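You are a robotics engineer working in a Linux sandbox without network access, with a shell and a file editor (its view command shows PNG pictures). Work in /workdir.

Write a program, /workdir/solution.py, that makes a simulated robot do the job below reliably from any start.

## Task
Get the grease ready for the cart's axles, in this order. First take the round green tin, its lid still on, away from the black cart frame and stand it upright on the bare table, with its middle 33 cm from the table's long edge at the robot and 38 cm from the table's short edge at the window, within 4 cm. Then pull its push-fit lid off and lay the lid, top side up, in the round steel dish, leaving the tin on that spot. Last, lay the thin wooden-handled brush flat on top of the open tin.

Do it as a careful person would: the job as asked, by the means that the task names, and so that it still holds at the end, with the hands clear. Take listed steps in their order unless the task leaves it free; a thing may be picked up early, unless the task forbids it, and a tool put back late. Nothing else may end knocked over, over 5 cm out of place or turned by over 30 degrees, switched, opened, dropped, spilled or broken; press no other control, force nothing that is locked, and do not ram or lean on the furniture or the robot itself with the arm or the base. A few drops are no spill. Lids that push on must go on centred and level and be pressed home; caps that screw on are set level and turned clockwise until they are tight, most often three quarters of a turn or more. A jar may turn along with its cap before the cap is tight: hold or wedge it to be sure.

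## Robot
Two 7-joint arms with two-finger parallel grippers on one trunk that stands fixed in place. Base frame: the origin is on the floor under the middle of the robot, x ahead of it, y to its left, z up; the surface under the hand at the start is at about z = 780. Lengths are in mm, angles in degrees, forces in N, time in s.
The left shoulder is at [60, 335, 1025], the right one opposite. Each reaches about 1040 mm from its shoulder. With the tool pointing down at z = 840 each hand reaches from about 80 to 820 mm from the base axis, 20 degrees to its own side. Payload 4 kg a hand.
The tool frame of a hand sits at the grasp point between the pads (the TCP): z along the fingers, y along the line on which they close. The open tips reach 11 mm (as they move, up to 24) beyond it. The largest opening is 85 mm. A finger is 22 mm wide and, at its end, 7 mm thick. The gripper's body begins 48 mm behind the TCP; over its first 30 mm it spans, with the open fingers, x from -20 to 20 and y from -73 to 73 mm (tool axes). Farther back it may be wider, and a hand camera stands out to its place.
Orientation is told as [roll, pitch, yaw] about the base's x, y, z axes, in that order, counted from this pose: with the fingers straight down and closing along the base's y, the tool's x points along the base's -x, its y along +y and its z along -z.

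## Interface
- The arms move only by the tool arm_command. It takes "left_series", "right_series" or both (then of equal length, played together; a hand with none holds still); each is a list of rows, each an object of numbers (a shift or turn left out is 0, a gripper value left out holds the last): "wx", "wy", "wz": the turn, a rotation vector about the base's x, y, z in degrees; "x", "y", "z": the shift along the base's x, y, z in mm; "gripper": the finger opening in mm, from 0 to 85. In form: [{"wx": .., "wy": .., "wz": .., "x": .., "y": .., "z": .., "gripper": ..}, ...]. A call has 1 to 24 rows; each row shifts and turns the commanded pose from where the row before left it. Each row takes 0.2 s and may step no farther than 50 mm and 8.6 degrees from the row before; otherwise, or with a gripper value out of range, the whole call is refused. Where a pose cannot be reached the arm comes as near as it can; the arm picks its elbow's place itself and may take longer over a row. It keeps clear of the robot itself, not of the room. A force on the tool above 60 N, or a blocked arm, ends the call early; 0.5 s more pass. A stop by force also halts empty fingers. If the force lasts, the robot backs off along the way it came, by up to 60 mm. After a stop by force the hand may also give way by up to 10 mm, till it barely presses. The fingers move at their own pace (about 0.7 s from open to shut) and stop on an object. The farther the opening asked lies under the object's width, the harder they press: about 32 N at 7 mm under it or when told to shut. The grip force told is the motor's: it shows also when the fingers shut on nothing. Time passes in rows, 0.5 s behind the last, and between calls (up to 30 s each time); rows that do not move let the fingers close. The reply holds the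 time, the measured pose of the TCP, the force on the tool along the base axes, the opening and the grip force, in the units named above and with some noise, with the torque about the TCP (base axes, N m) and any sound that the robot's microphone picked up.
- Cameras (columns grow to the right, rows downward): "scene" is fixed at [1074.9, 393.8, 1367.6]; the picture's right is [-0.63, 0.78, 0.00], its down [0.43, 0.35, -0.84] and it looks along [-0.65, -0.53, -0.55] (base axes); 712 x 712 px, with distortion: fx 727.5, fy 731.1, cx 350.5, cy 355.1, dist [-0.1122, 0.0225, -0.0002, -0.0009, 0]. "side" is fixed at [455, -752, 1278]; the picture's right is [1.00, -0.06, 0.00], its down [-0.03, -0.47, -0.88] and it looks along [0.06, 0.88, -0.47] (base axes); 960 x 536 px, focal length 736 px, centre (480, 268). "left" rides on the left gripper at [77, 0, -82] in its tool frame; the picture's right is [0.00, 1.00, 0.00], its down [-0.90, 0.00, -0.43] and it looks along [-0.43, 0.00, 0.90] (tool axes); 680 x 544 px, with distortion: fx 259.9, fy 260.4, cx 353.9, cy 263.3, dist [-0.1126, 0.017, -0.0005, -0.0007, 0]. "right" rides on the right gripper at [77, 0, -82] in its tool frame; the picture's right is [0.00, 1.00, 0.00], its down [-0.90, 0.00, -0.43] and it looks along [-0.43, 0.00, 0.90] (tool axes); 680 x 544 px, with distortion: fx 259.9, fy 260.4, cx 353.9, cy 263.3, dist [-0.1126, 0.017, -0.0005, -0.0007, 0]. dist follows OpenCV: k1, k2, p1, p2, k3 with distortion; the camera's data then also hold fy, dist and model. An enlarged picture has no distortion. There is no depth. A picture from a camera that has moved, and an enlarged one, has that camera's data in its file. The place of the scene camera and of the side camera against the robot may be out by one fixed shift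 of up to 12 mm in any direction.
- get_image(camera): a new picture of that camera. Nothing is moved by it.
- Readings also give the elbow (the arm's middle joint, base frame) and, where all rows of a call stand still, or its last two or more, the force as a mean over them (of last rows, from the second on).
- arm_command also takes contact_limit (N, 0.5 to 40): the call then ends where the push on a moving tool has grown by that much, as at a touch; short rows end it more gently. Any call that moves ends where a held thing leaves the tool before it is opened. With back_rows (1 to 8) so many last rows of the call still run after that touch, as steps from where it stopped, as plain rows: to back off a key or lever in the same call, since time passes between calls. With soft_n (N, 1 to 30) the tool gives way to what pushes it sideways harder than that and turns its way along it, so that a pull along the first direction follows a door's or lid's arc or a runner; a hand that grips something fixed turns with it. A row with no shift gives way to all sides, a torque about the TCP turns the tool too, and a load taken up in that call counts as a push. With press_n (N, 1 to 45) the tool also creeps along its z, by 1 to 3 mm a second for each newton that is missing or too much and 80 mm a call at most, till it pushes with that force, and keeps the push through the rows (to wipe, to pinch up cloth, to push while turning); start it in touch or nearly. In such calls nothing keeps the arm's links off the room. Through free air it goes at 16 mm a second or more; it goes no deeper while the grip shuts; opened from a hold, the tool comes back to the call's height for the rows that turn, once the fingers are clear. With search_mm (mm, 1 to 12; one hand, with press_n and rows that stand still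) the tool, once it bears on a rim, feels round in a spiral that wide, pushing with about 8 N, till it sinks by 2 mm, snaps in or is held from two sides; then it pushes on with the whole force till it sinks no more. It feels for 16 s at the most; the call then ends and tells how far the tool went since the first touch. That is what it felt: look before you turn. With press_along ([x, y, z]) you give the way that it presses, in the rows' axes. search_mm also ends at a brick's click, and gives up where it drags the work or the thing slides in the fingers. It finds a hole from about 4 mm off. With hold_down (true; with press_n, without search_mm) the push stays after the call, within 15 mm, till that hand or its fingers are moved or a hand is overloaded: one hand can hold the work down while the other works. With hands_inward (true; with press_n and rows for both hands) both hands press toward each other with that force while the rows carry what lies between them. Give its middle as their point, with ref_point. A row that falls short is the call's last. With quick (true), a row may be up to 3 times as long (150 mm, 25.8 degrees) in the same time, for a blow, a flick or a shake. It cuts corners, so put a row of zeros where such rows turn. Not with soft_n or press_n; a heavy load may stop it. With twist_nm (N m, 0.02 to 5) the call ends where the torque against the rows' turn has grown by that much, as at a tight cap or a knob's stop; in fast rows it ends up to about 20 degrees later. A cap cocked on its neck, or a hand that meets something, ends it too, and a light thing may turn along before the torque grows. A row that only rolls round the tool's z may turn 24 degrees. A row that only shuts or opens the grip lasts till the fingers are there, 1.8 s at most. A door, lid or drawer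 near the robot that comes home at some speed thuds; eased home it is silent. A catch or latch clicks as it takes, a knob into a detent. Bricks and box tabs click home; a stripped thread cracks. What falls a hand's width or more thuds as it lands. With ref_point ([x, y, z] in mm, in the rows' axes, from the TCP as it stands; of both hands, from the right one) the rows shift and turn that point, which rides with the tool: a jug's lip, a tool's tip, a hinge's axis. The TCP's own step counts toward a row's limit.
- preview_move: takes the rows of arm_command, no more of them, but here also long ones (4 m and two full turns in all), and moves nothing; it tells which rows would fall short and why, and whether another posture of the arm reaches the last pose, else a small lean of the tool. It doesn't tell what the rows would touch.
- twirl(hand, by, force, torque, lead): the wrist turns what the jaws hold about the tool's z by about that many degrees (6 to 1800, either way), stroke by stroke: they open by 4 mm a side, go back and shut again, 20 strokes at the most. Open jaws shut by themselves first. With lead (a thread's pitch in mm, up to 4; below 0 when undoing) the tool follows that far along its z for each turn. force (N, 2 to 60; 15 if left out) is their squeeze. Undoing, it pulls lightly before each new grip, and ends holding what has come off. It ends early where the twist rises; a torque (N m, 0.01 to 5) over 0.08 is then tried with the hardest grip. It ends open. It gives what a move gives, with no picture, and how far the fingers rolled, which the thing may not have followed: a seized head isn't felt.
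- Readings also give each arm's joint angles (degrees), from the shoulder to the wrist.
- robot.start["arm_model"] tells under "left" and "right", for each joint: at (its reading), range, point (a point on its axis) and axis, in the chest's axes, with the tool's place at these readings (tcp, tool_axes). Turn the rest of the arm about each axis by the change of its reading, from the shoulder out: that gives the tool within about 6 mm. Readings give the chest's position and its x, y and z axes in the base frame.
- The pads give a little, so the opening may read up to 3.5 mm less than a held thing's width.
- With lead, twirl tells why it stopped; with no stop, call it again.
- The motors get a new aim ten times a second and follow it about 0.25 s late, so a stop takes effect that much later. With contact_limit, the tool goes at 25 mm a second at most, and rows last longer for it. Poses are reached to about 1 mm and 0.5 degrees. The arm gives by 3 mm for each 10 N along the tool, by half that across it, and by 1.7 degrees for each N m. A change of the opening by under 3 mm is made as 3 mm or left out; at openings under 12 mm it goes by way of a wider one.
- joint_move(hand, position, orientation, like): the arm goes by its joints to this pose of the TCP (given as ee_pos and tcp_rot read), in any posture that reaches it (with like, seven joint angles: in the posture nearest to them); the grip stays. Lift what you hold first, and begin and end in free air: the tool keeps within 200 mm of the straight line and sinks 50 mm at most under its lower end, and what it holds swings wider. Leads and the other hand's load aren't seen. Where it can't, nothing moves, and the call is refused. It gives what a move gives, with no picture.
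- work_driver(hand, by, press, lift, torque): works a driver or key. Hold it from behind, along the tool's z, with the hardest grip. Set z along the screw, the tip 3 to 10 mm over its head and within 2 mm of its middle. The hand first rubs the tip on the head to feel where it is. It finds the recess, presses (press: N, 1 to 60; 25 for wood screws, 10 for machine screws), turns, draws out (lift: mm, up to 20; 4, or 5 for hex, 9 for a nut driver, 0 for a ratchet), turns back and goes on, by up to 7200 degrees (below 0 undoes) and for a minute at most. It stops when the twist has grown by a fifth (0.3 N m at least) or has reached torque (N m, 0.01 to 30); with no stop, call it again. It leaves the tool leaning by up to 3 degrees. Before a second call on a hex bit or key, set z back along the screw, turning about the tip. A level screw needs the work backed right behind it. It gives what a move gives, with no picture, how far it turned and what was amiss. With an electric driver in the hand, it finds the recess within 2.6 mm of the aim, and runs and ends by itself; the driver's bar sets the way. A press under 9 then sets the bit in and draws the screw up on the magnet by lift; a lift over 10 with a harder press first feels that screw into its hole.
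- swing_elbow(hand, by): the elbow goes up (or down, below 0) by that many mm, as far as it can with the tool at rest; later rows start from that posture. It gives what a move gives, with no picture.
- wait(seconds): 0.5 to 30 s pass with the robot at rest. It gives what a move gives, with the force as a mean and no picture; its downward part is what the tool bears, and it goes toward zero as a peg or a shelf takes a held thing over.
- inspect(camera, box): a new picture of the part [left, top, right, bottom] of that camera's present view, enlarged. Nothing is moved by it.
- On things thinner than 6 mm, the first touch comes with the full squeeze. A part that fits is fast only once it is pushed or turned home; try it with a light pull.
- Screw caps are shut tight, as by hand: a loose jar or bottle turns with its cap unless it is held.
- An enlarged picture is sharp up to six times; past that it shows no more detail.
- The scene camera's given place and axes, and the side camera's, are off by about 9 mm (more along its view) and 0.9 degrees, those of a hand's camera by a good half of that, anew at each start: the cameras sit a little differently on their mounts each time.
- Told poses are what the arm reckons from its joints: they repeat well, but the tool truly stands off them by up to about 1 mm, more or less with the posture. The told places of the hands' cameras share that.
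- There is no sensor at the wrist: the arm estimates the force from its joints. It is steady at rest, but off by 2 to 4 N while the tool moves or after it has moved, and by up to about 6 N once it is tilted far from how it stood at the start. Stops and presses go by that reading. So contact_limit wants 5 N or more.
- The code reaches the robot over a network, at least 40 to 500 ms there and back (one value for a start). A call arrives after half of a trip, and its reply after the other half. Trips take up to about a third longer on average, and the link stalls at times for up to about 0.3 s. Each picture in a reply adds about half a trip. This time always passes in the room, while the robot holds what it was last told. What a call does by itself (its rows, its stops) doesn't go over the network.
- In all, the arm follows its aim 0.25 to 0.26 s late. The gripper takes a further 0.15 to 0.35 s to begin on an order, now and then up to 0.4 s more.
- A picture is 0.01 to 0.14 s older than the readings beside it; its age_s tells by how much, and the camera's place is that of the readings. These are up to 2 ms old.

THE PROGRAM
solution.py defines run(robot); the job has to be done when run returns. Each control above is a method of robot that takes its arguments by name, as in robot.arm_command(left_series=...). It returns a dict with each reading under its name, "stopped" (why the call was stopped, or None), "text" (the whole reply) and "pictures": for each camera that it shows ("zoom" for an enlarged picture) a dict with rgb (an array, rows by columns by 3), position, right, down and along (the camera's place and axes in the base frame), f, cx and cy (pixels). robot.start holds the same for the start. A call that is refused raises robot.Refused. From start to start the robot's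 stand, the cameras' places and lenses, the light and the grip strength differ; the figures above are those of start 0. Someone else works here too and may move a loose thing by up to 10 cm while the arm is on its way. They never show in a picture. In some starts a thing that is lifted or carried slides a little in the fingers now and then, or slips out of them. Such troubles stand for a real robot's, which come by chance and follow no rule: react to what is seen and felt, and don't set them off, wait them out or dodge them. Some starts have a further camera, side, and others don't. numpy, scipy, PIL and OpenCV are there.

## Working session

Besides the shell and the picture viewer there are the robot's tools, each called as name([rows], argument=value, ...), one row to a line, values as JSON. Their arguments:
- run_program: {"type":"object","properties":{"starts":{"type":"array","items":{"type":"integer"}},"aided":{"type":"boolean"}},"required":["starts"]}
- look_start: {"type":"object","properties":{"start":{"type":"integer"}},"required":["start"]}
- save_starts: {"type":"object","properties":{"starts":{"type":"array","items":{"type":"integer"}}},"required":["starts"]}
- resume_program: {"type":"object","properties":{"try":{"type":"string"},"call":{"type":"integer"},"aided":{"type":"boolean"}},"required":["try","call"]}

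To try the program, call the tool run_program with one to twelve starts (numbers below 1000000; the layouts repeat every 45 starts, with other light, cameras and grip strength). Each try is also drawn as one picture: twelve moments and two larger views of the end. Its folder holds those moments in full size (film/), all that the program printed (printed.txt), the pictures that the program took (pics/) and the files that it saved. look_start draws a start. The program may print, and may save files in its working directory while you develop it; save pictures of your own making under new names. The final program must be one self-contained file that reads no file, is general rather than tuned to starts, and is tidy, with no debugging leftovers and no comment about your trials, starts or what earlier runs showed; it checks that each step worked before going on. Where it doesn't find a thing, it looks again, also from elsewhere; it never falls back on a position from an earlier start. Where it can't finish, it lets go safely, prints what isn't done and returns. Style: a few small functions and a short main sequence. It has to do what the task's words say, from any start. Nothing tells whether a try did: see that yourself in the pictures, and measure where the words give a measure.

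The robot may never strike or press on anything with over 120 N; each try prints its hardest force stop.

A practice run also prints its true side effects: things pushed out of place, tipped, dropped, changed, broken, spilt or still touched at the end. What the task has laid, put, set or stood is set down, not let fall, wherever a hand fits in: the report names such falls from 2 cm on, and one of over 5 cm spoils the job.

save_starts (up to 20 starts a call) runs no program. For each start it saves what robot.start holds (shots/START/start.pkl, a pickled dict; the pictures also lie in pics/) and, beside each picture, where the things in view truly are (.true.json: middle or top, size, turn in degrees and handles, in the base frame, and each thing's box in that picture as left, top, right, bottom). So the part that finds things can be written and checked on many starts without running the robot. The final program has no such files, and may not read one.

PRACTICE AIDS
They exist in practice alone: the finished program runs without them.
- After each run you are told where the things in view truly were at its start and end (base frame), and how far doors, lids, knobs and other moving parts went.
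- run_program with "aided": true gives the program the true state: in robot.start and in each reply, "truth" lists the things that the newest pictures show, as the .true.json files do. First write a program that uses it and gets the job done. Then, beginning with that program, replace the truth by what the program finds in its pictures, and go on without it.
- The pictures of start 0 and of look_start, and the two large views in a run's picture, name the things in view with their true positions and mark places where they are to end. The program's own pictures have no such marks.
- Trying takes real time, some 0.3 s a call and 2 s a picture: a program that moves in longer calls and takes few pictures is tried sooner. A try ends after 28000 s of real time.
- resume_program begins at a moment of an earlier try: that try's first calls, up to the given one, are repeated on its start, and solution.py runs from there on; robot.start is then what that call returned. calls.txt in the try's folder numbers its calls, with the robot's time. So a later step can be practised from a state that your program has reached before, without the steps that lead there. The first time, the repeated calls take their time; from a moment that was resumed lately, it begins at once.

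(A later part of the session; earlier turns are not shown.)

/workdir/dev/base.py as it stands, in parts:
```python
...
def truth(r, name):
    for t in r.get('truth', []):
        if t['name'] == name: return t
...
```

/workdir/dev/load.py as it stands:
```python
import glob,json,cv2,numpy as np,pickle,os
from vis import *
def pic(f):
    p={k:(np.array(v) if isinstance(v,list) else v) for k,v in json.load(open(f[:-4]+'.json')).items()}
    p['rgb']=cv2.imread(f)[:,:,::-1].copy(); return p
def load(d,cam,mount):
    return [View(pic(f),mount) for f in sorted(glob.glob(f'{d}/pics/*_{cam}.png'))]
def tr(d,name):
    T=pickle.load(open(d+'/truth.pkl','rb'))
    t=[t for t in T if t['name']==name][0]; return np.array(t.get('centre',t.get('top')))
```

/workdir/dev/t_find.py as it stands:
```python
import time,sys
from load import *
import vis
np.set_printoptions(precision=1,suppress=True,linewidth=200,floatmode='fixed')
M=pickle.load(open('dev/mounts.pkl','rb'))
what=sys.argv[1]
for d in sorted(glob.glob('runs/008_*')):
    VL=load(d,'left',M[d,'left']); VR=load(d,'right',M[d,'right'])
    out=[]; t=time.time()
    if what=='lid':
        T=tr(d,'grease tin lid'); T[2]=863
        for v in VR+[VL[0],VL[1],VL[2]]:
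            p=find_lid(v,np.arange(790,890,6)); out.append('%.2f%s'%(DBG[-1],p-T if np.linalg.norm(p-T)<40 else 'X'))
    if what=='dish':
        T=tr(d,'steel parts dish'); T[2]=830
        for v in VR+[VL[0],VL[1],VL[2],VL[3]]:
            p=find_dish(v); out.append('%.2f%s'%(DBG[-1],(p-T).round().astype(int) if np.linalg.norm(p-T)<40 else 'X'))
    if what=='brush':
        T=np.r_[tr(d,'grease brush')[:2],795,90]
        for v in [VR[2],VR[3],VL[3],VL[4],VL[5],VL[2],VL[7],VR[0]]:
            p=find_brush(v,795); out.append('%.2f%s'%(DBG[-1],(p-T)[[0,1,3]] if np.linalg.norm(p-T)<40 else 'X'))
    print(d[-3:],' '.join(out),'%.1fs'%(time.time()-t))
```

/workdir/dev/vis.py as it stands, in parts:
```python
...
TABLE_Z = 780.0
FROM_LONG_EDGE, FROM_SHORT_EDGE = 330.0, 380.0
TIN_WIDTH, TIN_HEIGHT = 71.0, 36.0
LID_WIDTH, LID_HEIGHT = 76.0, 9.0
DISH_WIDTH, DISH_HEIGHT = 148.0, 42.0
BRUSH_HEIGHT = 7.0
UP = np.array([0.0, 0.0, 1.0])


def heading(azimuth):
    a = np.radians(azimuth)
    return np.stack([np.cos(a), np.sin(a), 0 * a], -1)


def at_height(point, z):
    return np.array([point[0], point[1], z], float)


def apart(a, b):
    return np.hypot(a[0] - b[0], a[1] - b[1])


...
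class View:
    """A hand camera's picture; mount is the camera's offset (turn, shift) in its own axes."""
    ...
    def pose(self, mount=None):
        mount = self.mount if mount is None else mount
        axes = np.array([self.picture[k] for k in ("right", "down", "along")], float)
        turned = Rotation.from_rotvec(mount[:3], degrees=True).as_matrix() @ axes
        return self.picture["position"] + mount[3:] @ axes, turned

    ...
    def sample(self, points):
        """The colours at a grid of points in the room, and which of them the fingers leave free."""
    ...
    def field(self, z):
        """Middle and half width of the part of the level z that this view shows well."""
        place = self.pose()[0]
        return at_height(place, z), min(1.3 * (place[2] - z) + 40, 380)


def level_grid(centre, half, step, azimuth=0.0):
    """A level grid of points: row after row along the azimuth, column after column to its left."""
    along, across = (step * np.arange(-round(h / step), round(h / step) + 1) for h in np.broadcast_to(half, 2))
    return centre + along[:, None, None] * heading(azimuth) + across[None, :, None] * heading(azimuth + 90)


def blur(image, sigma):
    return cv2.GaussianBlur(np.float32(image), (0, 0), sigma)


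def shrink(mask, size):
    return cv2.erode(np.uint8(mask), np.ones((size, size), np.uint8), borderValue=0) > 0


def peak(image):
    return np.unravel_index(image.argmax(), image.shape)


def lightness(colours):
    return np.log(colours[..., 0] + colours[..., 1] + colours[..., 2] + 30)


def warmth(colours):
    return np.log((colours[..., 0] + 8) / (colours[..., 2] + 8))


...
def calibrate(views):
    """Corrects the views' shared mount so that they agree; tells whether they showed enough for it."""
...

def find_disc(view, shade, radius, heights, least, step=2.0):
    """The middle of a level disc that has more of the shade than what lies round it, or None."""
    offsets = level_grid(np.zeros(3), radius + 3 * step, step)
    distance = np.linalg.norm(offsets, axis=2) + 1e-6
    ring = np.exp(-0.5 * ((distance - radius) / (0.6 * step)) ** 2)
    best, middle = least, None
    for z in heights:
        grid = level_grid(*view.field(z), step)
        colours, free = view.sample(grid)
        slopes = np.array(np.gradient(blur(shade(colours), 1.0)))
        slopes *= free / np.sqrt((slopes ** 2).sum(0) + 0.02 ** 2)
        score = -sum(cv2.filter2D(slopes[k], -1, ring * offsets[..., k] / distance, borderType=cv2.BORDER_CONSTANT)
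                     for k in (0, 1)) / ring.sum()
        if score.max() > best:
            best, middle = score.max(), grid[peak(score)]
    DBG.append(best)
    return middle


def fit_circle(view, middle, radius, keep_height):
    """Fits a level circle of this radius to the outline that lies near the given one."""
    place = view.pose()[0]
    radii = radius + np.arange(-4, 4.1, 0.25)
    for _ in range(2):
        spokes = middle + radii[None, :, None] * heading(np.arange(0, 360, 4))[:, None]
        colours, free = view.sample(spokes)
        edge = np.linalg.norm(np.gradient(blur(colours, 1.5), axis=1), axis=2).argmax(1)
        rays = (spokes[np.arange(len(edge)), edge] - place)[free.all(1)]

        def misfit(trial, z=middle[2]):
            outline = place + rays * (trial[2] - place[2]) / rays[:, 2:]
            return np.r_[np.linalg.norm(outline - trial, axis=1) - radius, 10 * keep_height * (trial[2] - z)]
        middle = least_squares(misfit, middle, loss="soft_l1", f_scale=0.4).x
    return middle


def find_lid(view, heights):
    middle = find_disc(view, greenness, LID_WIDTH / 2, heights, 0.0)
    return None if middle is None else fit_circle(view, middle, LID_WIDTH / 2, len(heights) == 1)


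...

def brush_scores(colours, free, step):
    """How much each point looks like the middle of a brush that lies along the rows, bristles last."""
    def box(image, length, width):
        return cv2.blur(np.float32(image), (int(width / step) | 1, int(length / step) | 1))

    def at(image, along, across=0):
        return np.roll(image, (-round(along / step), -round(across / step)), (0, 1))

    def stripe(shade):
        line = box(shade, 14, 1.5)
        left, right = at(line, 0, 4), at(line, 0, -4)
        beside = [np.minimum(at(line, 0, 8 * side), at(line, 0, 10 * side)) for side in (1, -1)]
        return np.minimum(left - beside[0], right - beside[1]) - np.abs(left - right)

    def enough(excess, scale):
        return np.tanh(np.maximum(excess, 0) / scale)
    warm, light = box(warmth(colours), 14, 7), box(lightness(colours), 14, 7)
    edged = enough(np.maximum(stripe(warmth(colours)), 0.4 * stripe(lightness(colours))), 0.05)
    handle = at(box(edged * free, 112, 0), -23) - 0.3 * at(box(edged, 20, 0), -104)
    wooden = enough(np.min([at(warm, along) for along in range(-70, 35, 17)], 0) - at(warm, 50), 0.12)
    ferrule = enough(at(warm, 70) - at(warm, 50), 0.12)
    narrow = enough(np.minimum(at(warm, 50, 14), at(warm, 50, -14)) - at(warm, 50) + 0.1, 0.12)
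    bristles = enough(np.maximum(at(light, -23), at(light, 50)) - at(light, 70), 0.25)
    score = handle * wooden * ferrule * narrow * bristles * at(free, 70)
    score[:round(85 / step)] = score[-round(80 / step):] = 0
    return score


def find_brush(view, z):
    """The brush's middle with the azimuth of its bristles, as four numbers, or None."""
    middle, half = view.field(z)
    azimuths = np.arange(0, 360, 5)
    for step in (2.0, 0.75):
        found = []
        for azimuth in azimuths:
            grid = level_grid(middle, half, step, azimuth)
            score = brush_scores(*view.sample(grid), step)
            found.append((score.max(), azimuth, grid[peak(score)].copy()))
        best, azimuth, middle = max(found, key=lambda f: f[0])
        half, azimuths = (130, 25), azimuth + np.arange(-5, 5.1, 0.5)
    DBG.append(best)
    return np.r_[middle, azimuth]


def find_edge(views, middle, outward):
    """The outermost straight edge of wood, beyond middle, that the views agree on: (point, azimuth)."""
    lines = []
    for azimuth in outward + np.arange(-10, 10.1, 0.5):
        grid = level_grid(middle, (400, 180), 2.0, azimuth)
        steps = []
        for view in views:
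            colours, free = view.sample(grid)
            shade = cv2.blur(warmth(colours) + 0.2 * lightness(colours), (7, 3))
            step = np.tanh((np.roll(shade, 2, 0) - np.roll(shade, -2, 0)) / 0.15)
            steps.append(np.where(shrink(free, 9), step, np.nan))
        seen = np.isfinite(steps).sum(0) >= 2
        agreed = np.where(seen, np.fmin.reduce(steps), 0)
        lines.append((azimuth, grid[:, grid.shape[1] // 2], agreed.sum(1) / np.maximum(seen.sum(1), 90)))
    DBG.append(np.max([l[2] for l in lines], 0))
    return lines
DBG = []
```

View /workdir/t1.png

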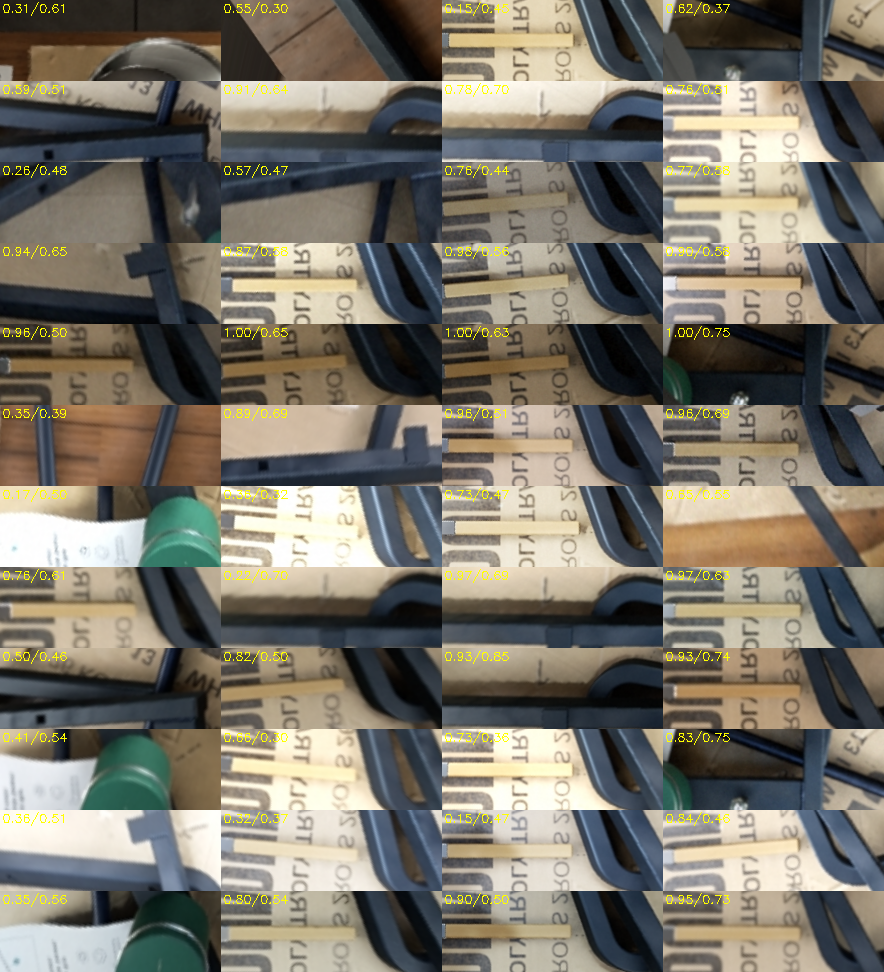

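```bash
cd /workdir; python3 - <<'E'
s=open('dev/vis.py').read()
a=s.index('def find_edge'); b=s.index('DBG = []')
s=s[:a]+'''def find_edge(views, middle, outward):
    """The outermost straight edge of wood that two views agree on, as (normal, offset), or None."""
    azimuths, lines = outward + np.arange(-10, 10.1, 1.0), []
    for azimuth in azimuths:
        grid = level_grid(middle, (350, 150), 2.0, azimuth)
        steps = []
        for view in views:
            colours, free = view.sample(grid)
            shade = cv2.blur(warmth(colours) + 0.2 * lightness(colours), (7, 3))
            steps.append(np.tanh((shade[:-4] - shade[4:]) / 0.15) * shrink(free, 9)[2:-2])
        lines.append(np.sort(steps, 0)[-2].mean(1))
    lines = np.array(lines)
    DBG.append(lines.max(0))
    clear = np.flatnonzero(lines.max(0) > 0.55)
    if len(clear) == 0:
        return None
    lines[:, :max(clear[-1] - 6, 0)] = 0
    turn, row = peak(lines)
    normal = heading(azimuths[turn])[:2]
    return normal, normal @ middle[:2] + 2.0 * (row - lines.shape[1] // 2)


'''+s[b:]
open('dev/vis.py','w').write(s)
E
cat > dev/t_edge.py <<'E'
from load import *
import time
np.set_printoptions(precision=2,suppress=True,linewidth=220,floatmode='fixed')
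M=pickle.load(open('dev/mounts.pkl','rb'))
im=np.zeros((12*70,1400,3),np.uint8)
for k,d in enumerate(sorted(glob.glob('runs/008_*'))):
    VL=load(d,'left',M[d,'left']); V=[VL[i] for i in (0,1,2,3,6,7)]; G=tr(d,'assembly table right end'); t=time.time()
    a=find_edge(V,np.array([400,330,780.]),180); b=find_edge(V,np.array([520,500,780.]),90)
    spot=np.linalg.solve([a[0],b[0]],[a[1]-330,b[1]-380])
    print(d[-3:],a,b,spot-G[:2],'%.1f'%(time.time()-t))
    for j,p in enumerate(DBG[-2:]):
        cv2.polylines(im,[np.c_[np.arange(len(p))*2+700*j,k*70+68-np.maximum(p,0)*64].astype(np.int32)],False,(255,255,255))
        cv2.line(im,(700*j,k*70+68-35),(700*j+690,k*70+68-35),(0,0,160))
cv2.imwrite('t1.png',im)
E
python3 dev/t_edge.py; python3 -c "
import pickle; print([t for t in pickle.load(open('runs/008_start14/truth.pkl','rb')) if 'nut' in t['name'] or 'dish' in t['name'] or 'brush' in t['name']])"
```

```text
rt0 (array([-1.00, -0.02]), np.float64(-335.6983721868601)) (array([0.00, 1.00]), np.float64(520.0)) [ 3.36 -0.00] 0.8
rt1 (array([-1.00,  0.00]), np.float64(-281.99999999999994)) (array([0.00, 1.00]), np.float64(570.0)) [ 2.00 -0.00] 0.7
t10 (array([-1.00,  0.00]), np.float64(-329.99999999999994)) (array([0.00, 1.00]), np.float64(520.0)) [ 0.00 -0.00] 0.7
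t12 (array([-1.00,  0.00]), np.float64(-327.99999999999994)) (array([0.00, 1.00]), np.float64(622.0)) [-2.00  2.00] 0.7
t14 (array([-1.00,  0.00]), np.float64(-329.99999999999994)) (array([0.00, 1.00]), np.float64(570.0)) [ 0.00 -0.00] 0.7
t15 (array([-1.00,  0.00]), np.float64(-329.99999999999994)) (array([0.00, 1.00]), np.float64(518.0)) [ 0.00 -2.00] 0.7
t16 (array([-1.00,  0.00]), np.float64(-279.99999999999994)) (array([0.00, 1.00]), np.float64(570.0)) [ 0.00 -0.00] 0.7
rt2 (array([-1.00,  0.00]), np.float64(-329.99999999999994)) (array([0.00, 1.00]), np.float64(622.0)) [0.00 2.00] 0.7
rt3 (array([-1.00,  0.00]), np.float64(-381.99999999999994)) (array([0.00, 1.00]), np.float64(570.0)) [ 2.00 -0.00] 0.7
rt4 (array([-1.00,  0.00]), np.float64(-329.99999999999994)) (array([0.00, 1.00]), np.float64(572.0)) [0.00 2.00] 0.6
rt7 (array([-1.00,  0.00]), np.float64(-329.99999999999994)) (array([0.00, 1.00]), np.float64(622.0)) [0.00 2.00] 0.7
rt8 (array([-1.00,  0.00]), np.float64(-381.99999999999994)) (array([0.00, 1.00]), np.float64(570.0)) [ 2.00 -0.00] 0.7
[{'name': 'grease brush', 'centre': [770.0, -69.0, 792.0], 'size': [171.0, 15.0, 7.0], 'yaw': 90.0, 'tilt': 0, 'foot_top_z': [788.0, 795.0]}, {'name': 'lock nut', 'centre': [563.0, -168.0, 849.0], 'size': [14.0, 14.0, 8.0], 'yaw': 90.0, 'tilt': 0, 'foot_top_z': [845.0, 853.0]}, {'name': 'steel parts dish', 'centre': [440.0, -80.0, 809.0], 'size': [150.0, 146.0, 42.0], 'yaw': 90.0, 'tilt': 0, 'foot_top_z': [788.0, 830.0]}, {'name': 'lock nut', 'centre': [383.0, -492.0, 849.0], 'size': [15.0, 13.0, 8.0], 'yaw': 90.0, 'tilt': 0, 'foot_top_z': [845.0, 853.0]}]
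```

View /workdir/t1.png

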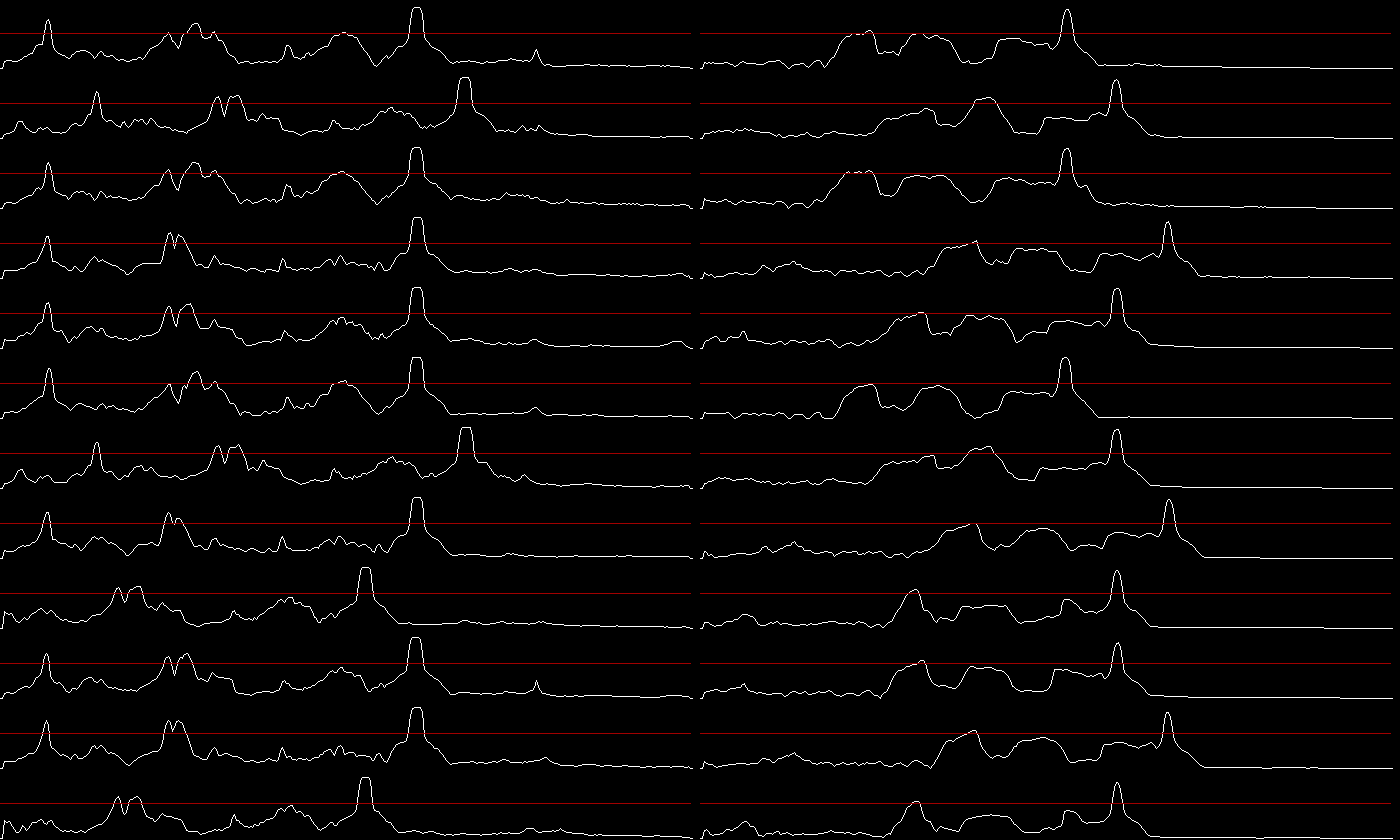

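```bash
cd /workdir; python3 - <<'E'
s=open('dev/vis.py').read()
a=s.index('def find_disc'); b=s.index('def fit_circle')
s=s[:a]+'''def find_disc(view, shade, radius, heights, step=2.0):
    """The middle of a level disc that has more of the shade than what lies round it, or None."""
    offsets = level_grid(np.zeros(3), radius + 8 * step, step)
    distance = np.linalg.norm(offsets, axis=2) + 1e-6
    ring = np.exp(-0.5 * ((distance - radius) / (0.6 * step)) ** 2)
    inside, outside = distance < radius, np.abs(distance - radius - 5 * step) < 3 * step
    best, middle = 0.0, None
    for z in heights:
        grid = level_grid(*view.field(z), step)
        colours, free = view.sample(grid)
        image = blur(shade(colours), 1.0)
        slopes = np.array(np.gradient(image))
        slopes *= free / np.sqrt((slopes ** 2).sum(0) + 0.02 ** 2)
        outline = -sum(cv2.filter2D(slopes[k], -1, ring * offsets[..., k] / distance,
                                    borderType=cv2.BORDER_CONSTANT) for k in (0, 1)) / ring.sum()
        contrast = cv2.filter2D(image, -1, inside / inside.sum() - outside / outside.sum())
        score = outline * np.tanh(np.maximum(contrast, 0) / 0.12)
        if score.max() > best:
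            best, middle = score.max(), grid[peak(score)]
    DBG.append(best)
    return middle if best > 0.5 else None


'''+s[b:]
a=s.index('def find_lid'); b=s.index('def brush_scores')
s=s[:a]+'''def find_lid(view, heights=np.arange(TABLE_Z + 6, TABLE_Z + 110, 6)):
    """The middle of the lid's green top face, or None."""
    middle = find_disc(view, greenness, LID_FACE_RADIUS, heights)
    return None if middle is None else fit_circle(view, middle, LID_FACE_RADIUS, len(heights) == 1)


def find_dish(view):
    """The middle of the dish's rim, or None."""
    return find_disc(view, coolness, DISH_RADIUS, TABLE_Z + DISH_HEIGHT + np.array([0, 4, 8]))


def find_open_tin(view):
    """The middle of the grease in the open tin, or None."""
    return find_disc(view, warmth, GREASE_RADIUS, [TABLE_Z + TIN_HEIGHT - 2], 1.0)


'''+s[b:]
s=s.replace("DISH_WIDTH, DISH_HEIGHT = 148.0, 42.0","DISH_RADIUS, DISH_HEIGHT = 74.0, 42.0\nLID_FACE_RADIUS, GREASE_RADIUS = 36.4, 33.0")
s=s.replace("> 0.55)","> 0.65)")
s=s.replace("    return np.r_[middle, azimuth]\n","    return np.r_[middle, azimuth] if best > 0.5 else None\n")
open('dev/vis.py','w').write(s)
E
sed -i 's/np.linalg.norm(p-T)<40/p is not None and np.linalg.norm(p-T)<40/' dev/t_find.py; python3 dev/t_find.py lid | cut -c1-200; python3 dev/t_find.py dish
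cat > dev/act.py <<'E'


# ---------------------------------------------------------------- the hands

class Mishap(Exception):
    """A step did not work out; the text says what was seen or felt."""


def tool_turn(pose):
    """A pose is x, y, z, the azimuth of the camera's side, and the fingers' lean toward that side."""
    return Rotation.from_euler("ZYX", [pose[3], -pose[4], 180], degrees=True)


def finger_axis(pose):
    return tool_turn(pose).apply(UP)


def shifted(pose, shift):
    return np.r_[pose[:3] + shift, pose[3:]]


class Hand:
    """One arm with its gripper and camera. It keeps account of the pose that it was last told."""

    def __init__(self, robot, side):
        self.robot, self.side, self.reply = robot, side, robot.start
        self.mount = np.zeros(6)
        self.pose = np.array([0, 0, 0, 180, 0], float)
        self.take_pose_from_reading()

    def read(self, name):
        return np.array(self.reply[f"{self.side}_{name}"], float)

    def take_pose_from_reading(self):
        self.turn = Rotation.from_euler("xyz", self.read("tcp_rot"), degrees=True) * tool_turn([0, 0, 0, 180, 0])
        azimuth, pitch, _ = self.turn.as_euler("ZYX", degrees=True)
        azimuth += 360 * round((self.pose[3] - azimuth) / 360)
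        self.pose = np.r_[self.read("ee_pos"), azimuth, -pitch]

    def send(self, rows, **options):
        """Plays the rows; gives the reason if they were cut short."""
        for first in range(0, len(rows), 24):
            self.reply = self.robot.arm_command(**{f"{self.side}_series": rows[first:first + 24]}, **options)
            if self.reply["stopped"]:
                self.take_pose_from_reading()
                break
        return self.reply["stopped"]

    def rows_to(self, pose, step):
        start, way = self.pose, np.array(pose, float) - self.pose
        count = int(max(np.linalg.norm(way[:3]) / step, np.linalg.norm(way[3:]) / 7.5)) + 1
        rows = []
        for k in range(1, count + 1):
            self.pose = start + way * k / count
            turn = (tool_turn(self.pose) * self.turn.inv()).as_rotvec(degrees=True)
            rows.append(dict(zip(("x", "y", "z", "wx", "wy", "wz"), map(float, np.r_[way[:3] / count, turn]))))
            self.turn = tool_turn(self.pose)
        return rows

    def move(self, *poses, step=35.0):
        """Goes through the poses in free air, and settles at the last."""
        stopped = self.send([row for pose in poses for row in self.rows_to(pose, step)] + [{}])
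        if stopped:
            raise Mishap(f"the {self.side} arm was stopped: {stopped}")
        off = self.read("ee_pos") - self.pose[:3]
        self.pose[:3] += off if np.linalg.norm(off) > 3 else off / 2

    def feel(self, pose, step=3.0):
        """Creeps toward the pose; tells whether a touch ended the move."""
        return bool(self.send(self.rows_to(pose, step), contact_limit=7))

    def travel(self, pose):
        """Goes to a pose, over the top of everything on the table unless it is near by."""
        if apart(pose, self.pose) < 30 and np.abs(pose[3:] - self.pose[3:]).max() < 15:
            return self.move(pose)
        over = [np.r_[p[:2], max(p[2], CLEAR_Z), p[3:]] for p in (self.pose, pose)]
        return self.move(*over, pose)

    def rise(self, height):
        self.move(shifted(self.pose, height * UP), step=20)

    def grip(self, opening):
        """Sets the fingers, and gives the opening that they came to."""
        self.send([{"gripper": float(opening)}, {}, {}])
        return float(self.read("width"))

    def reaches(self, pose):
        shoulder = SHOULDER * (1, 1 if self.side == "left" else -1, 1)
        return np.linalg.norm(pose[:3] - WRIST_TO_TCP * finger_axis(pose) - shoulder) < SHOULDER_TO_WRIST

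    def look(self):
        picture = self.robot.get_image(camera=self.side)["pictures"][self.side]
        return View(picture, self.mount, float(self.read("width")))


def home_in(hand, name, find, hover, guess):
    """Hovers at a thing until a fresh picture shows it where the hand expects it."""
    lookouts = iter(LOOKOUTS[hand.side])
    for _ in range(16):
        if guess is None:
            lookout = next(lookouts, None)
            if lookout is None:
                break
            hand.travel(np.array(lookout, float))
            guess = find(hand.look())
            continue
        hand.travel(hover(guess))
        found = find(hand.look())
        if found is None:
            hand.rise(90)
            found = find(hand.look())
        elif np.abs(hover(found) - hover(guess)).max() < 6:
            return found
        guess = found
    raise Mishap(f"the {name} was not found")


def first_found(find, views):
    return next((found for found in map(find, views) if found is not None), None)


# ---------------------------------------------------------------- the steps

def survey(hand, enough=lambda views: True):
    """Looks over the table from one place after another, and calibrates the hand's camera by it."""
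    views = [View(hand.robot.start["pictures"][hand.side], hand.mount)]
    for lookout in LOOKOUTS[hand.side]:
        hand.travel(np.array(lookout, float))
        views.insert(0, hand.look())
        if len(views) > 4 and calibrate(views) and enough(views):
            hand.travel(REST[hand.side])
            return views
    raise Mishap(f"the {hand.side} camera did not show enough of the table")


def find_spot(views):
    """Where the tin is to stand, measured from the table's two edges; None if one is not seen."""
    long_edge = find_edge(views, np.array([400, 330, TABLE_Z]), 180)
    short_edge = find_edge(views, np.array([520, 500, TABLE_Z]), 90)
    if long_edge is None or short_edge is None:
        return None
    normals, offsets = zip(long_edge, short_edge)
    return at_height(np.linalg.solve(normals, np.subtract(offsets, (FROM_LONG_EDGE, FROM_SHORT_EDGE))), TABLE_Z)


def tin_grasp(top):
    return np.r_[top - 5 * UP, AZIMUTH, 35]


def over_tin(top):
    return shifted(tin_grasp(top), 45 * UP)


def stand_tin(right, spot, guess):
    """Carries the tin to the spot unless it stands there; gives the middle of its lid."""
    for _ in range(4):
        top = home_in(right, "tin", find_lid, over_tin, guess)
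        if apart(top, spot) < 15 and top[2] < TABLE_Z + TIN_HEIGHT + 8:
            return find_lid(right.look(), [TABLE_Z + TIN_HEIGHT + 1])
        right.move(shifted(tin_grasp(top), 25 * UP))
        if right.feel(tin_grasp(top), step=5) or right.grip(55) < TIN_WIDTH - 5:
            right.grip(85)
            right.rise(50)
            guess = top
            continue
        guess = spot + (TIN_HEIGHT + 1) * UP
        lifted = shifted(right.pose, 42 * UP)
        above = shifted(tin_grasp(guess), 20 * UP)
        right.move(lifted, np.r_[0.35 * lifted[:2] + 0.65 * above[:2], max(lifted[2], above[2]), above[3:]], above, step=25)
        right.feel(shifted(above, -32 * UP), step=2)
        right.grip(85)
    raise Mishap("the tin does not stand on its spot")


def hold_tin(right, top):
    """Takes the tin by its body from the side, below the lid."""
    ahead = heading(AZIMUTH)
    for short in (0, 3, 6):
        hold = np.r_[at_height(top, TABLE_Z + 17.5) - (16 + short) * ahead, AZIMUTH, 65]
        right.move(shifted(hold, 40 * UP - 45 * ahead), shifted(hold, -45 * ahead))
        right.move(hold, step=10)
        width = right.grip(55)
        if TIN_WIDTH - 5 < width < TIN_WIDTH + 0.5:
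            return
        right.grip(85)
        right.move(shifted(hold, -45 * ahead), step=10)
    raise Mishap("the tin's body was not caught")


def lid_grasp(top):
    return np.r_[top + 5.5 * UP + 4.5 * heading(AZIMUTH), AZIMUTH + 360, -15]


def pull_apart(left, right):
    """Pulls the lid up in short steps while the other hand keeps the tin down on the table."""
    start = np.array([left.read("ee_pos")[2], right.read("ee_pos")[2]])
    pushed, down = 0.0, 3.0
    for _ in range(20):
        left.reply = right.reply = left.robot.arm_command(left_series=[{"z": 2.0}], right_series=[{"z": -down}])
        pushed += down
        lid_up, tin_up = np.array([left.read("ee_pos")[2], right.read("ee_pos")[2]]) - start
        if left.reply["stopped"] or lid_up - tin_up > 8:
            break
        down = float(np.clip(tin_up + 3.0, 0, 6)) if lid_up - tin_up < 4 else 0.0
    right.send([{"z": pushed / 2}] * 2)
    left.take_pose_from_reading()


def pull_lid(left, right, top):
    """Leaves the lid in the left hand and the open tin on the table."""
    hold_tin(right, top)
    grasp = lid_grasp(top)
    back = -finger_axis(grasp)
    left.travel(shifted(grasp, 110 * back + 40 * heading(AZIMUTH)))
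    left.move(shifted(grasp, 30 * back))
    left.feel(grasp, step=5)
    if left.grip(55) < LID_WIDTH - 5:
        raise Mishap("the lid was not caught")
    pull_apart(left, right)
    left.move(shifted(left.pose, 12 * UP), shifted(left.pose, 25 * UP + 80 * heading(AZIMUTH)), step=20)
    right.grip(85)
    right.move(shifted(right.pose, 3 * UP - 55 * heading(AZIMUTH)), step=15)
    right.travel(REST["right"])


def lay_lid(left, guess):
    def over_dish(rim):
        return lid_grasp(rim + 45 * UP)
    rim = home_in(left, "dish", find_dish, over_dish, guess)
    low = lid_grasp(rim - (DISH_HEIGHT - 35) * UP)
    left.move(over_dish(rim), low, step=15)
    left.feel(shifted(low, -30 * UP), step=2)
    left.grip(85)
    left.rise(90)
    view = left.look()
    lid, rim = find_lid(view), find_dish(view)
    if lid is None or rim is None or apart(lid, rim) > 25:
        raise Mishap("the lid is not in the dish")


def brush_grasp(hand, brush):
    """The pose that sets the finger tips beside the brush's middle, as square to it as reach allows."""
    for skew in (0, 10, -10, 20, -20, 30, -30, 45, -45):
        azimuth = (brush[3] - 210) % 180 + 210 + skew
        grasp = np.r_[brush[:3] + (24.3 - BRUSH_HEIGHT) * UP - 9 * heading(azimuth), azimuth, 45]
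        if hand.reaches(grasp):
            return grasp
    raise Mishap("the brush is out of reach")


def lay_brush(left, spot):
    def over_brush(brush):
        grasp = brush_grasp(left, brush)
        return shifted(grasp, -90 * finger_axis(grasp))
    brush = home_in(left, "brush", lambda view: find_brush(view, TABLE_Z + 11), over_brush, None)
    grasp = brush_grasp(left, brush)
    left.grip(40)
    left.move(shifted(grasp, 16 * UP))
    left.feel(shifted(grasp, -10 * UP), step=1.5)
    floor = left.read("ee_pos")[2]
    left.rise(1.5)
    width = left.grip(0)
    if not 6 < width < 22:
        raise Mishap("the brush was not caught")

    def laid(tin):
        return np.r_[at_height(tin, TABLE_Z + TIN_HEIGHT + 25.3) - 9 * heading(290), 290, 45]

    def before_tin(tin):
        return shifted(laid(tin), 25 * UP - 70 * heading(290))
    left.rise(50)
    left.move(before_tin(spot), step=25)
    tin = find_open_tin(left.look())
    if tin is None: tin = spot
    left.move(shifted(laid(tin), 25 * UP), shifted(laid(tin), 6 * UP), step=15)
    left.feel(shifted(laid(tin), -4 * UP), step=1)
    left.grip(30)
    left.rise(40)
    left.grip(85)
    left.move(shifted(laid(tin), -90 * finger_axis(laid(tin))))
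    find_brush(left.look(), TABLE_Z + TIN_HEIGHT + BRUSH_HEIGHT)


def run(robot):
    left, right = Hand(robot, "left"), Hand(robot, "right")
    try:
        spot = find_spot(survey(left, lambda views: find_spot(views) is not None))
        views = survey(right)
        top = stand_tin(right, spot, first_found(find_lid, views))
        pull_lid(left, right, top)
        lay_lid(left, first_found(find_dish, views))
        lay_brush(left, top)
    except (Mishap, robot.Refused) as why:
        print("Not done:", why)
    left.travel(REST["left"])
E
python3 - <<'E'
s=open('/workdir/dev/vis.py').read()
s=s.replace('''UP = np.array([0.0, 0.0, 1.0])
''','''UP = np.array([0.0, 0.0, 1.0])
SHOULDER, SHOULDER_TO_WRIST, WRIST_TO_TCP = np.array([60.0, 335.0, 1025.0]), 720.0, 310.0
CLEAR_Z = TABLE_Z + 130
AZIMUTH = 70.0
REST = {"left": np.array([600.0, 360, 1020, 430, -15]), "right": np.array([560.0, -330, 1000, 70, 25])}
LOOKOUTS = {
    "left": [(470, 370, 1080, 215, 10), (540, 440, 1060, 260, 10), (680, 120, 1000, 300, 25), (600, 280, 1020, 375, 15),
             (500, 0, 1020, 285, 25), (720, 330, 1000, 330, 25), (450, 480, 1040, 400, 0)],
    "right": [(480, -260, 1060, 140, 20), (640, -160, 1000, 30, 35), (560, -240, 1020, 95, 0), (470, -330, 1010, 60, 25),
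              (560, 0, 1010, 70, 25), (660, -400, 1010, 20, 25)],
}
''')
open('/workdir/dev/vis.py','w').write(s)
E
cat > dev/debug.py <<'E'


# ---- dev logging
import time as _time
_LOG = open('log.txt', 'w')
def _log(*a):
    print(*a, file=_LOG); _LOG.flush()
np.set_printoptions(precision=1, suppress=True, linewidth=200)
_TRUTH = {}
def _note(r):
    for t in r.get('truth', []) or []:
        _TRUTH[t['name']] = t
class _Spy:
    def __init__(s, robot): s._r = robot; s.start = robot.start; s.Refused = robot.Refused; s.n = 0; _note(robot.start)
    def __getattr__(s, name):
        def call(**kw):
            r = getattr(s._r, name)(**kw); s.n += 1; _note(r)
            if name == 'arm_command':
                for h in ('left', 'right'):
                    if h + '_series' in kw:
                        extra = [l for l in r['text'].split('\n') if not l.startswith(('left', 'right', 'chest', 'time'))]
                        _log(s.n, 't%.0f' % r['time'], h[0].upper(), len(kw[h + '_series']), 'feel' if 'contact_limit' in kw else '', np.array(r[h + '_ee_pos']), np.array(r[h + '_tcp_rot']), 'F', np.array(r[h + '_ft_force']), 'w', r[h + '_width'], r[h + '_gripper_force'], *[e[:90] for e in extra])
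            else:
                _log(s.n, name, kw.get('camera'), *['%s %s y%.0f t%.0f' % (t['name'][7:], t['centre'], t['yaw'], t['tilt']) for t in r.get('truth', []) or [] if t['name'].startswith('grease')])
            return r
        return call
def _wrap(name):
    f = globals()[name]
    def g(*a, **k):
        DBG.clear(); t = _time.process_time(); r = f(*a, **k)
        _log('   ', name, r if name != 'calibrate' else (r, a[0][0].mount), ['%.2f' % np.max(d) for d in DBG], '%.1fs' % (_time.process_time() - t))
        return r
    globals()[name] = g
for _n in ('find_lid', 'find_dish', 'find_open_tin', 'find_brush', 'find_spot', 'calibrate'):
    _wrap(_n)
_run = run
def run(robot):
    _run(_Spy(robot))
E
cat > dev/build.sh <<'E'
cd /workdir; cat dev/vis.py dev/act.py dev/debug.py > solution.py
E
sh dev/build.sh; python3 -m py_compile solution.py
```

```text
rt0 0.74[-1.5 -0.6  1.5] 0.94[-1.7  0.4  2.7] 0.86[-1.4 -3.9 -3.2] 0.43X 0.96[-1.4  0.3  1.1] 0.46X 0.42X 0.57X 4.1s
rt1 0.90[-7.2  1.3 12.2] 0.84[ 0.5  0.6 -0.4] 0.78[5.4 6.0 8.8] 0.26X 0.89[ 0.7 -0.8 -1.3] 0.54X 0.40X 0.57X 3.7s
t10 0.82[-4.8 -0.4  4.0] 0.89[-2.0  1.9  0.6] 0.70[-1.2 -3.3 -7.1] 0.36X 0.91[-0.0  0.0 -3.4] 0.50[-10.8  22.3 -13.3] 0.41X 0.58X 3.6s
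t12 0.81[0.2 0.6 0.1] 0.82[ 1.6 -0.3 -2.6] 0.92[0.2 0.4 2.1] 0.40X 0.92[-0.1 -0.4 -0.2] 0.46X 0.34X 0.60X 3.6s
t14 0.96[-0.9 -0.2  2.8] 0.86[-0.2  0.1  1.1] 0.92[-0.3 -2.4 -3.7] 0.33X 0.98[ 0.2 -0.3  0.0] 0.60X 0.36X 0.64X 3.7s
t15 0.57X 0.89[-2.2  1.1  4.7] 0.75[ 0.9  8.9 10.5] 0.31X 0.89[-0.5 -0.6  0.4] 0.57[-15.7  30.8  -6.3] 0.40X 0.59X 3.7s
t16 0.89[-5.3  1.5  7.4] 0.96[-0.6  1.4  1.8] 0.87[-0.8 -1.4 -3.8] 0.43X 0.97[ 0.1  0.8 -1.1] 0.60[ -1.4   3.5 -31.0] 0.40X 0.64X 3.6s
rt2 0.78[-6.2  1.2 11.7] 0.75[0.9 0.5 1.8] 0.82[2.9 3.2 3.0] 0.24X 0.80[2.3 0.8 0.1] 0.60X 0.36X 0.60X 3.6s
rt3 0.93[-4.2  0.3  6.0] 0.56[-6.1  0.8 11.5] 0.92[ 0.2 -0.3 -0.9] 0.41X 0.97[ 0.5 -0.4  0.3] 0.52X 0.41X 0.61X 3.7s
rt4 0.84[-6.8  2.5 10.1] 0.93[ 0.4 -0.0 -0.8] 0.88[1.3 3.1 4.7] 0.33X 0.94[0.0 0.4 0.2] 0.55[ -4.6  15.3 -21.3] 0.41X 0.60X 3.6s
rt7 0.72[-10.6   1.5  14.5] 0.81[ 2.1  1.0 -3.0] 0.89[1.6 2.1 2.9] 0.26X 0.89[ 0.6  0.8 -0.2] 0.53[ -6.2  14.2 -19.5] 0.40X 0.57X 3.6s
rt8 0.79[-7.9  1.2  8.7] 0.52[-6.7  0.9 10.3] 0.91[-0.7  4.3  4.9] 0.39X 0.92[ 0.1 -0.5 -0.7] 0.39X 0.39X 0.55X 3.6s
rt0 0.89[-2 -1  0] 0.87[-1 -2  0] 0.91[-1  0  0] 0.45X 0.69[-3  0  0] 0.93[-1  1  0] 0.34X 0.47X 0.93[0 0 0] 0.6s
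rt1 0.90[ 3 -2  0] 0.93[ 1 -1  0] 0.52[-1 -3 -8] 0.30X 0.83[ 1 -1  0] 0.95[1 2 0] 0.34X 0.39X 0.90[ 1 -1  0] 0.6s
t10 0.76[ 1 -3  0] 0.86[1 0 0] 0.85[ 1  2 -4] 0.41X 0.61[ 1 -1  0] 0.90[-1 -1  0] 0.37X 0.48X 0.89[1 1 0] 0.6s
t12 0.29X 0.45X 0.38X 0.48X 0.49X 0.70[0 2 0] 0.33X 0.42X 0.76[-1  0  0] 0.5s
t14 0.69[0 0 0] 0.79[0 1 0] 0.55[-1 -3 -4] 0.30X 0.60[ 1 -2  0] 0.95[0 3 0] 0.35X 0.45X 0.95[1 1 0] 0.5s
t15 0.94[1 1 0] 0.93[-1 -1  0] 0.86[ 2 -1  0] 0.31X 0.71[1 0 0] 0.94[-1  2  0] 0.34X 0.47X 0.96[-1 -1  0] 0.5s
t16 0.88[1 0 0] 0.86[ 0 -2  0] 0.47X 0.44X 0.57[ 0 -1  0] 0.93[1 2 0] 0.36X 0.43X 0.92[1 0 0] 0.5s
rt2 0.68[ 1 -1  0] 0.61[-1  0  0] 0.41X 0.26X 0.66[ 2  1 -4] 0.89[-1  2  0] 0.40X 0.35X 0.93[-2  0  0] 0.6s
rt3 0.88[0 0 0] 0.89[ 2 -2  0] 0.66[ 2 -3 -4] 0.25X 0.78[ 1 -3  0] 0.92[0 1 0] 0.37X 0.41X 0.94[1 0 0] 0.5s
rt4 0.89[0 0 0] 0.82[-2 -2  0] 0.55[-3 -6 -8] 0.28X 0.59[-2 -1  0] 0.91[0 3 0] 0.36X 0.41X 0.96[2 1 0] 0.6s
rt7 0.82[0 0 0] 0.77[0 0 0] 0.39X 0.39X 0.64[-1 -1  0] 0.91[-1  1  0] 0.43X 0.36X 0.94[-1 -1  0] 0.6s
rt8 0.78[-3 -1  0] 0.88[ 1 -1  0] 0.60[-1 -1 -4] 0.28X 0.62[ 1  0 -4] 0.60[-1  0  0] 0.34X 0.37X 0.93[1 0 0] 0.5s
```

run_program(starts=[3], aided=true)

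```text
start 3: the program crashed; ended at 117 s after 65 calls; force stops 0; side effects: tow handle tipped; tow handle on the floor; tow handle was pushed out of place; tow handle was dropped, not set down; picture: runs/009_start3/film.png
truly, at the start (base frame, mm): grease tin middle [573.0, -239.0, 844.0], turned 90.0 degrees; assembly table right end top [710.0, 190.0, 780.0], turned 90.0 degrees; grease brush middle [820.0, -69.0, 792.0], turned 90.0 degrees; grease tin lid middle [573.0, -239.0, 859.0], turned 90.0 degrees; lock nut middle [613.0, -168.0, 849.0], turned 90.0 degrees; steel parts dish middle [490.0, -80.0, 809.0], turned 90.0 degrees; wheel fitting sheet middle [515.0, 185.0, 780.0], its own corners [[633.0, 51.0, 780.0], [613.0, 334.0, 780.0], [397.0, 319.0, 780.0], [417.0, 36.0, 780.0]], 100% lying open; lock nut middle [433.0, -492.0, 849.0], turned 90.0 degrees; instruction leaflet middle [666.0, -418.0, 797.0], its own corners [[731.0, -584.0, 790.0], [807.0, -311.0, 788.0], [601.0, -252.0, 806.0], [525.0, -526.0, 801.0]], 100% lying open; rear axle assembly middle [718.0, -421.0, 798.0], turned 80.0 degrees
truly, at the end (base frame, mm): grease tin middle [710.0, 191.0, 798.0], turned 89.0 degrees; assembly table right end top [710.0, 190.0, 780.0], turned 90.0 degrees; grease brush middle [820.0, -69.0, 792.0], turned 90.0 degrees; lock nut middle [613.0, -168.0, 849.0], turned 90.0 degrees; instruction leaflet middle [666.0, -418.0, 797.0], its own corners [[731.0, -584.0, 790.0], [807.0, -311.0, 788.0], [601.0, -252.0, 806.0], [525.0, -526.0, 801.0]], 100% lying open; lock nut middle [433.0, -492.0, 849.0], turned 90.0 degrees; rear axle assembly middle [718.0, -421.0, 798.0], turned 80.0 degrees; wheel fitting sheet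 middle [515.0, 185.0, 780.0], its own corners [[633.0, 51.0, 780.0], [613.0, 334.0, 780.0], [397.0, 319.0, 780.0], [417.0, 36.0, 780.0]], 100% lying open; grease tin lid middle [491.0, -78.0, 807.0], turned 88.0 degrees; steel parts dish middle [490.0, -80.0, 809.0], turned 90.0 degrees; cart chassis middle [823.0, -499.0, 857.0], turned 90.0 degrees; flattened carton middle [768.0, -615.0, 784.0], turned 90.0 degrees
Not done: the brush was not caught
Traceback (most recent call last):
  File "solution.py", line 630, in run
    _run(_Spy(robot))
    ~~~~^^^^^^^^^^^^^
  File "solution.py", line 592, in run
    left.travel(REST["left"])
    ~~~~~~~~~~~^^^^^^^^^^^^^^
  File "solution.py", line 374, in travel
    return self.move(*over, pose)
           ~~~~~~~~~^^^^^^^^^^^^^
  File "solution.py", line 361, in move
    raise Mishap(f"the {self.side} arm was stopped: {stopped}")
<run_path>.Mishap: the left arm was stopped: stopped in row 10 (left hand): the held thing left the tool; the commanded pose is now the measured one
```

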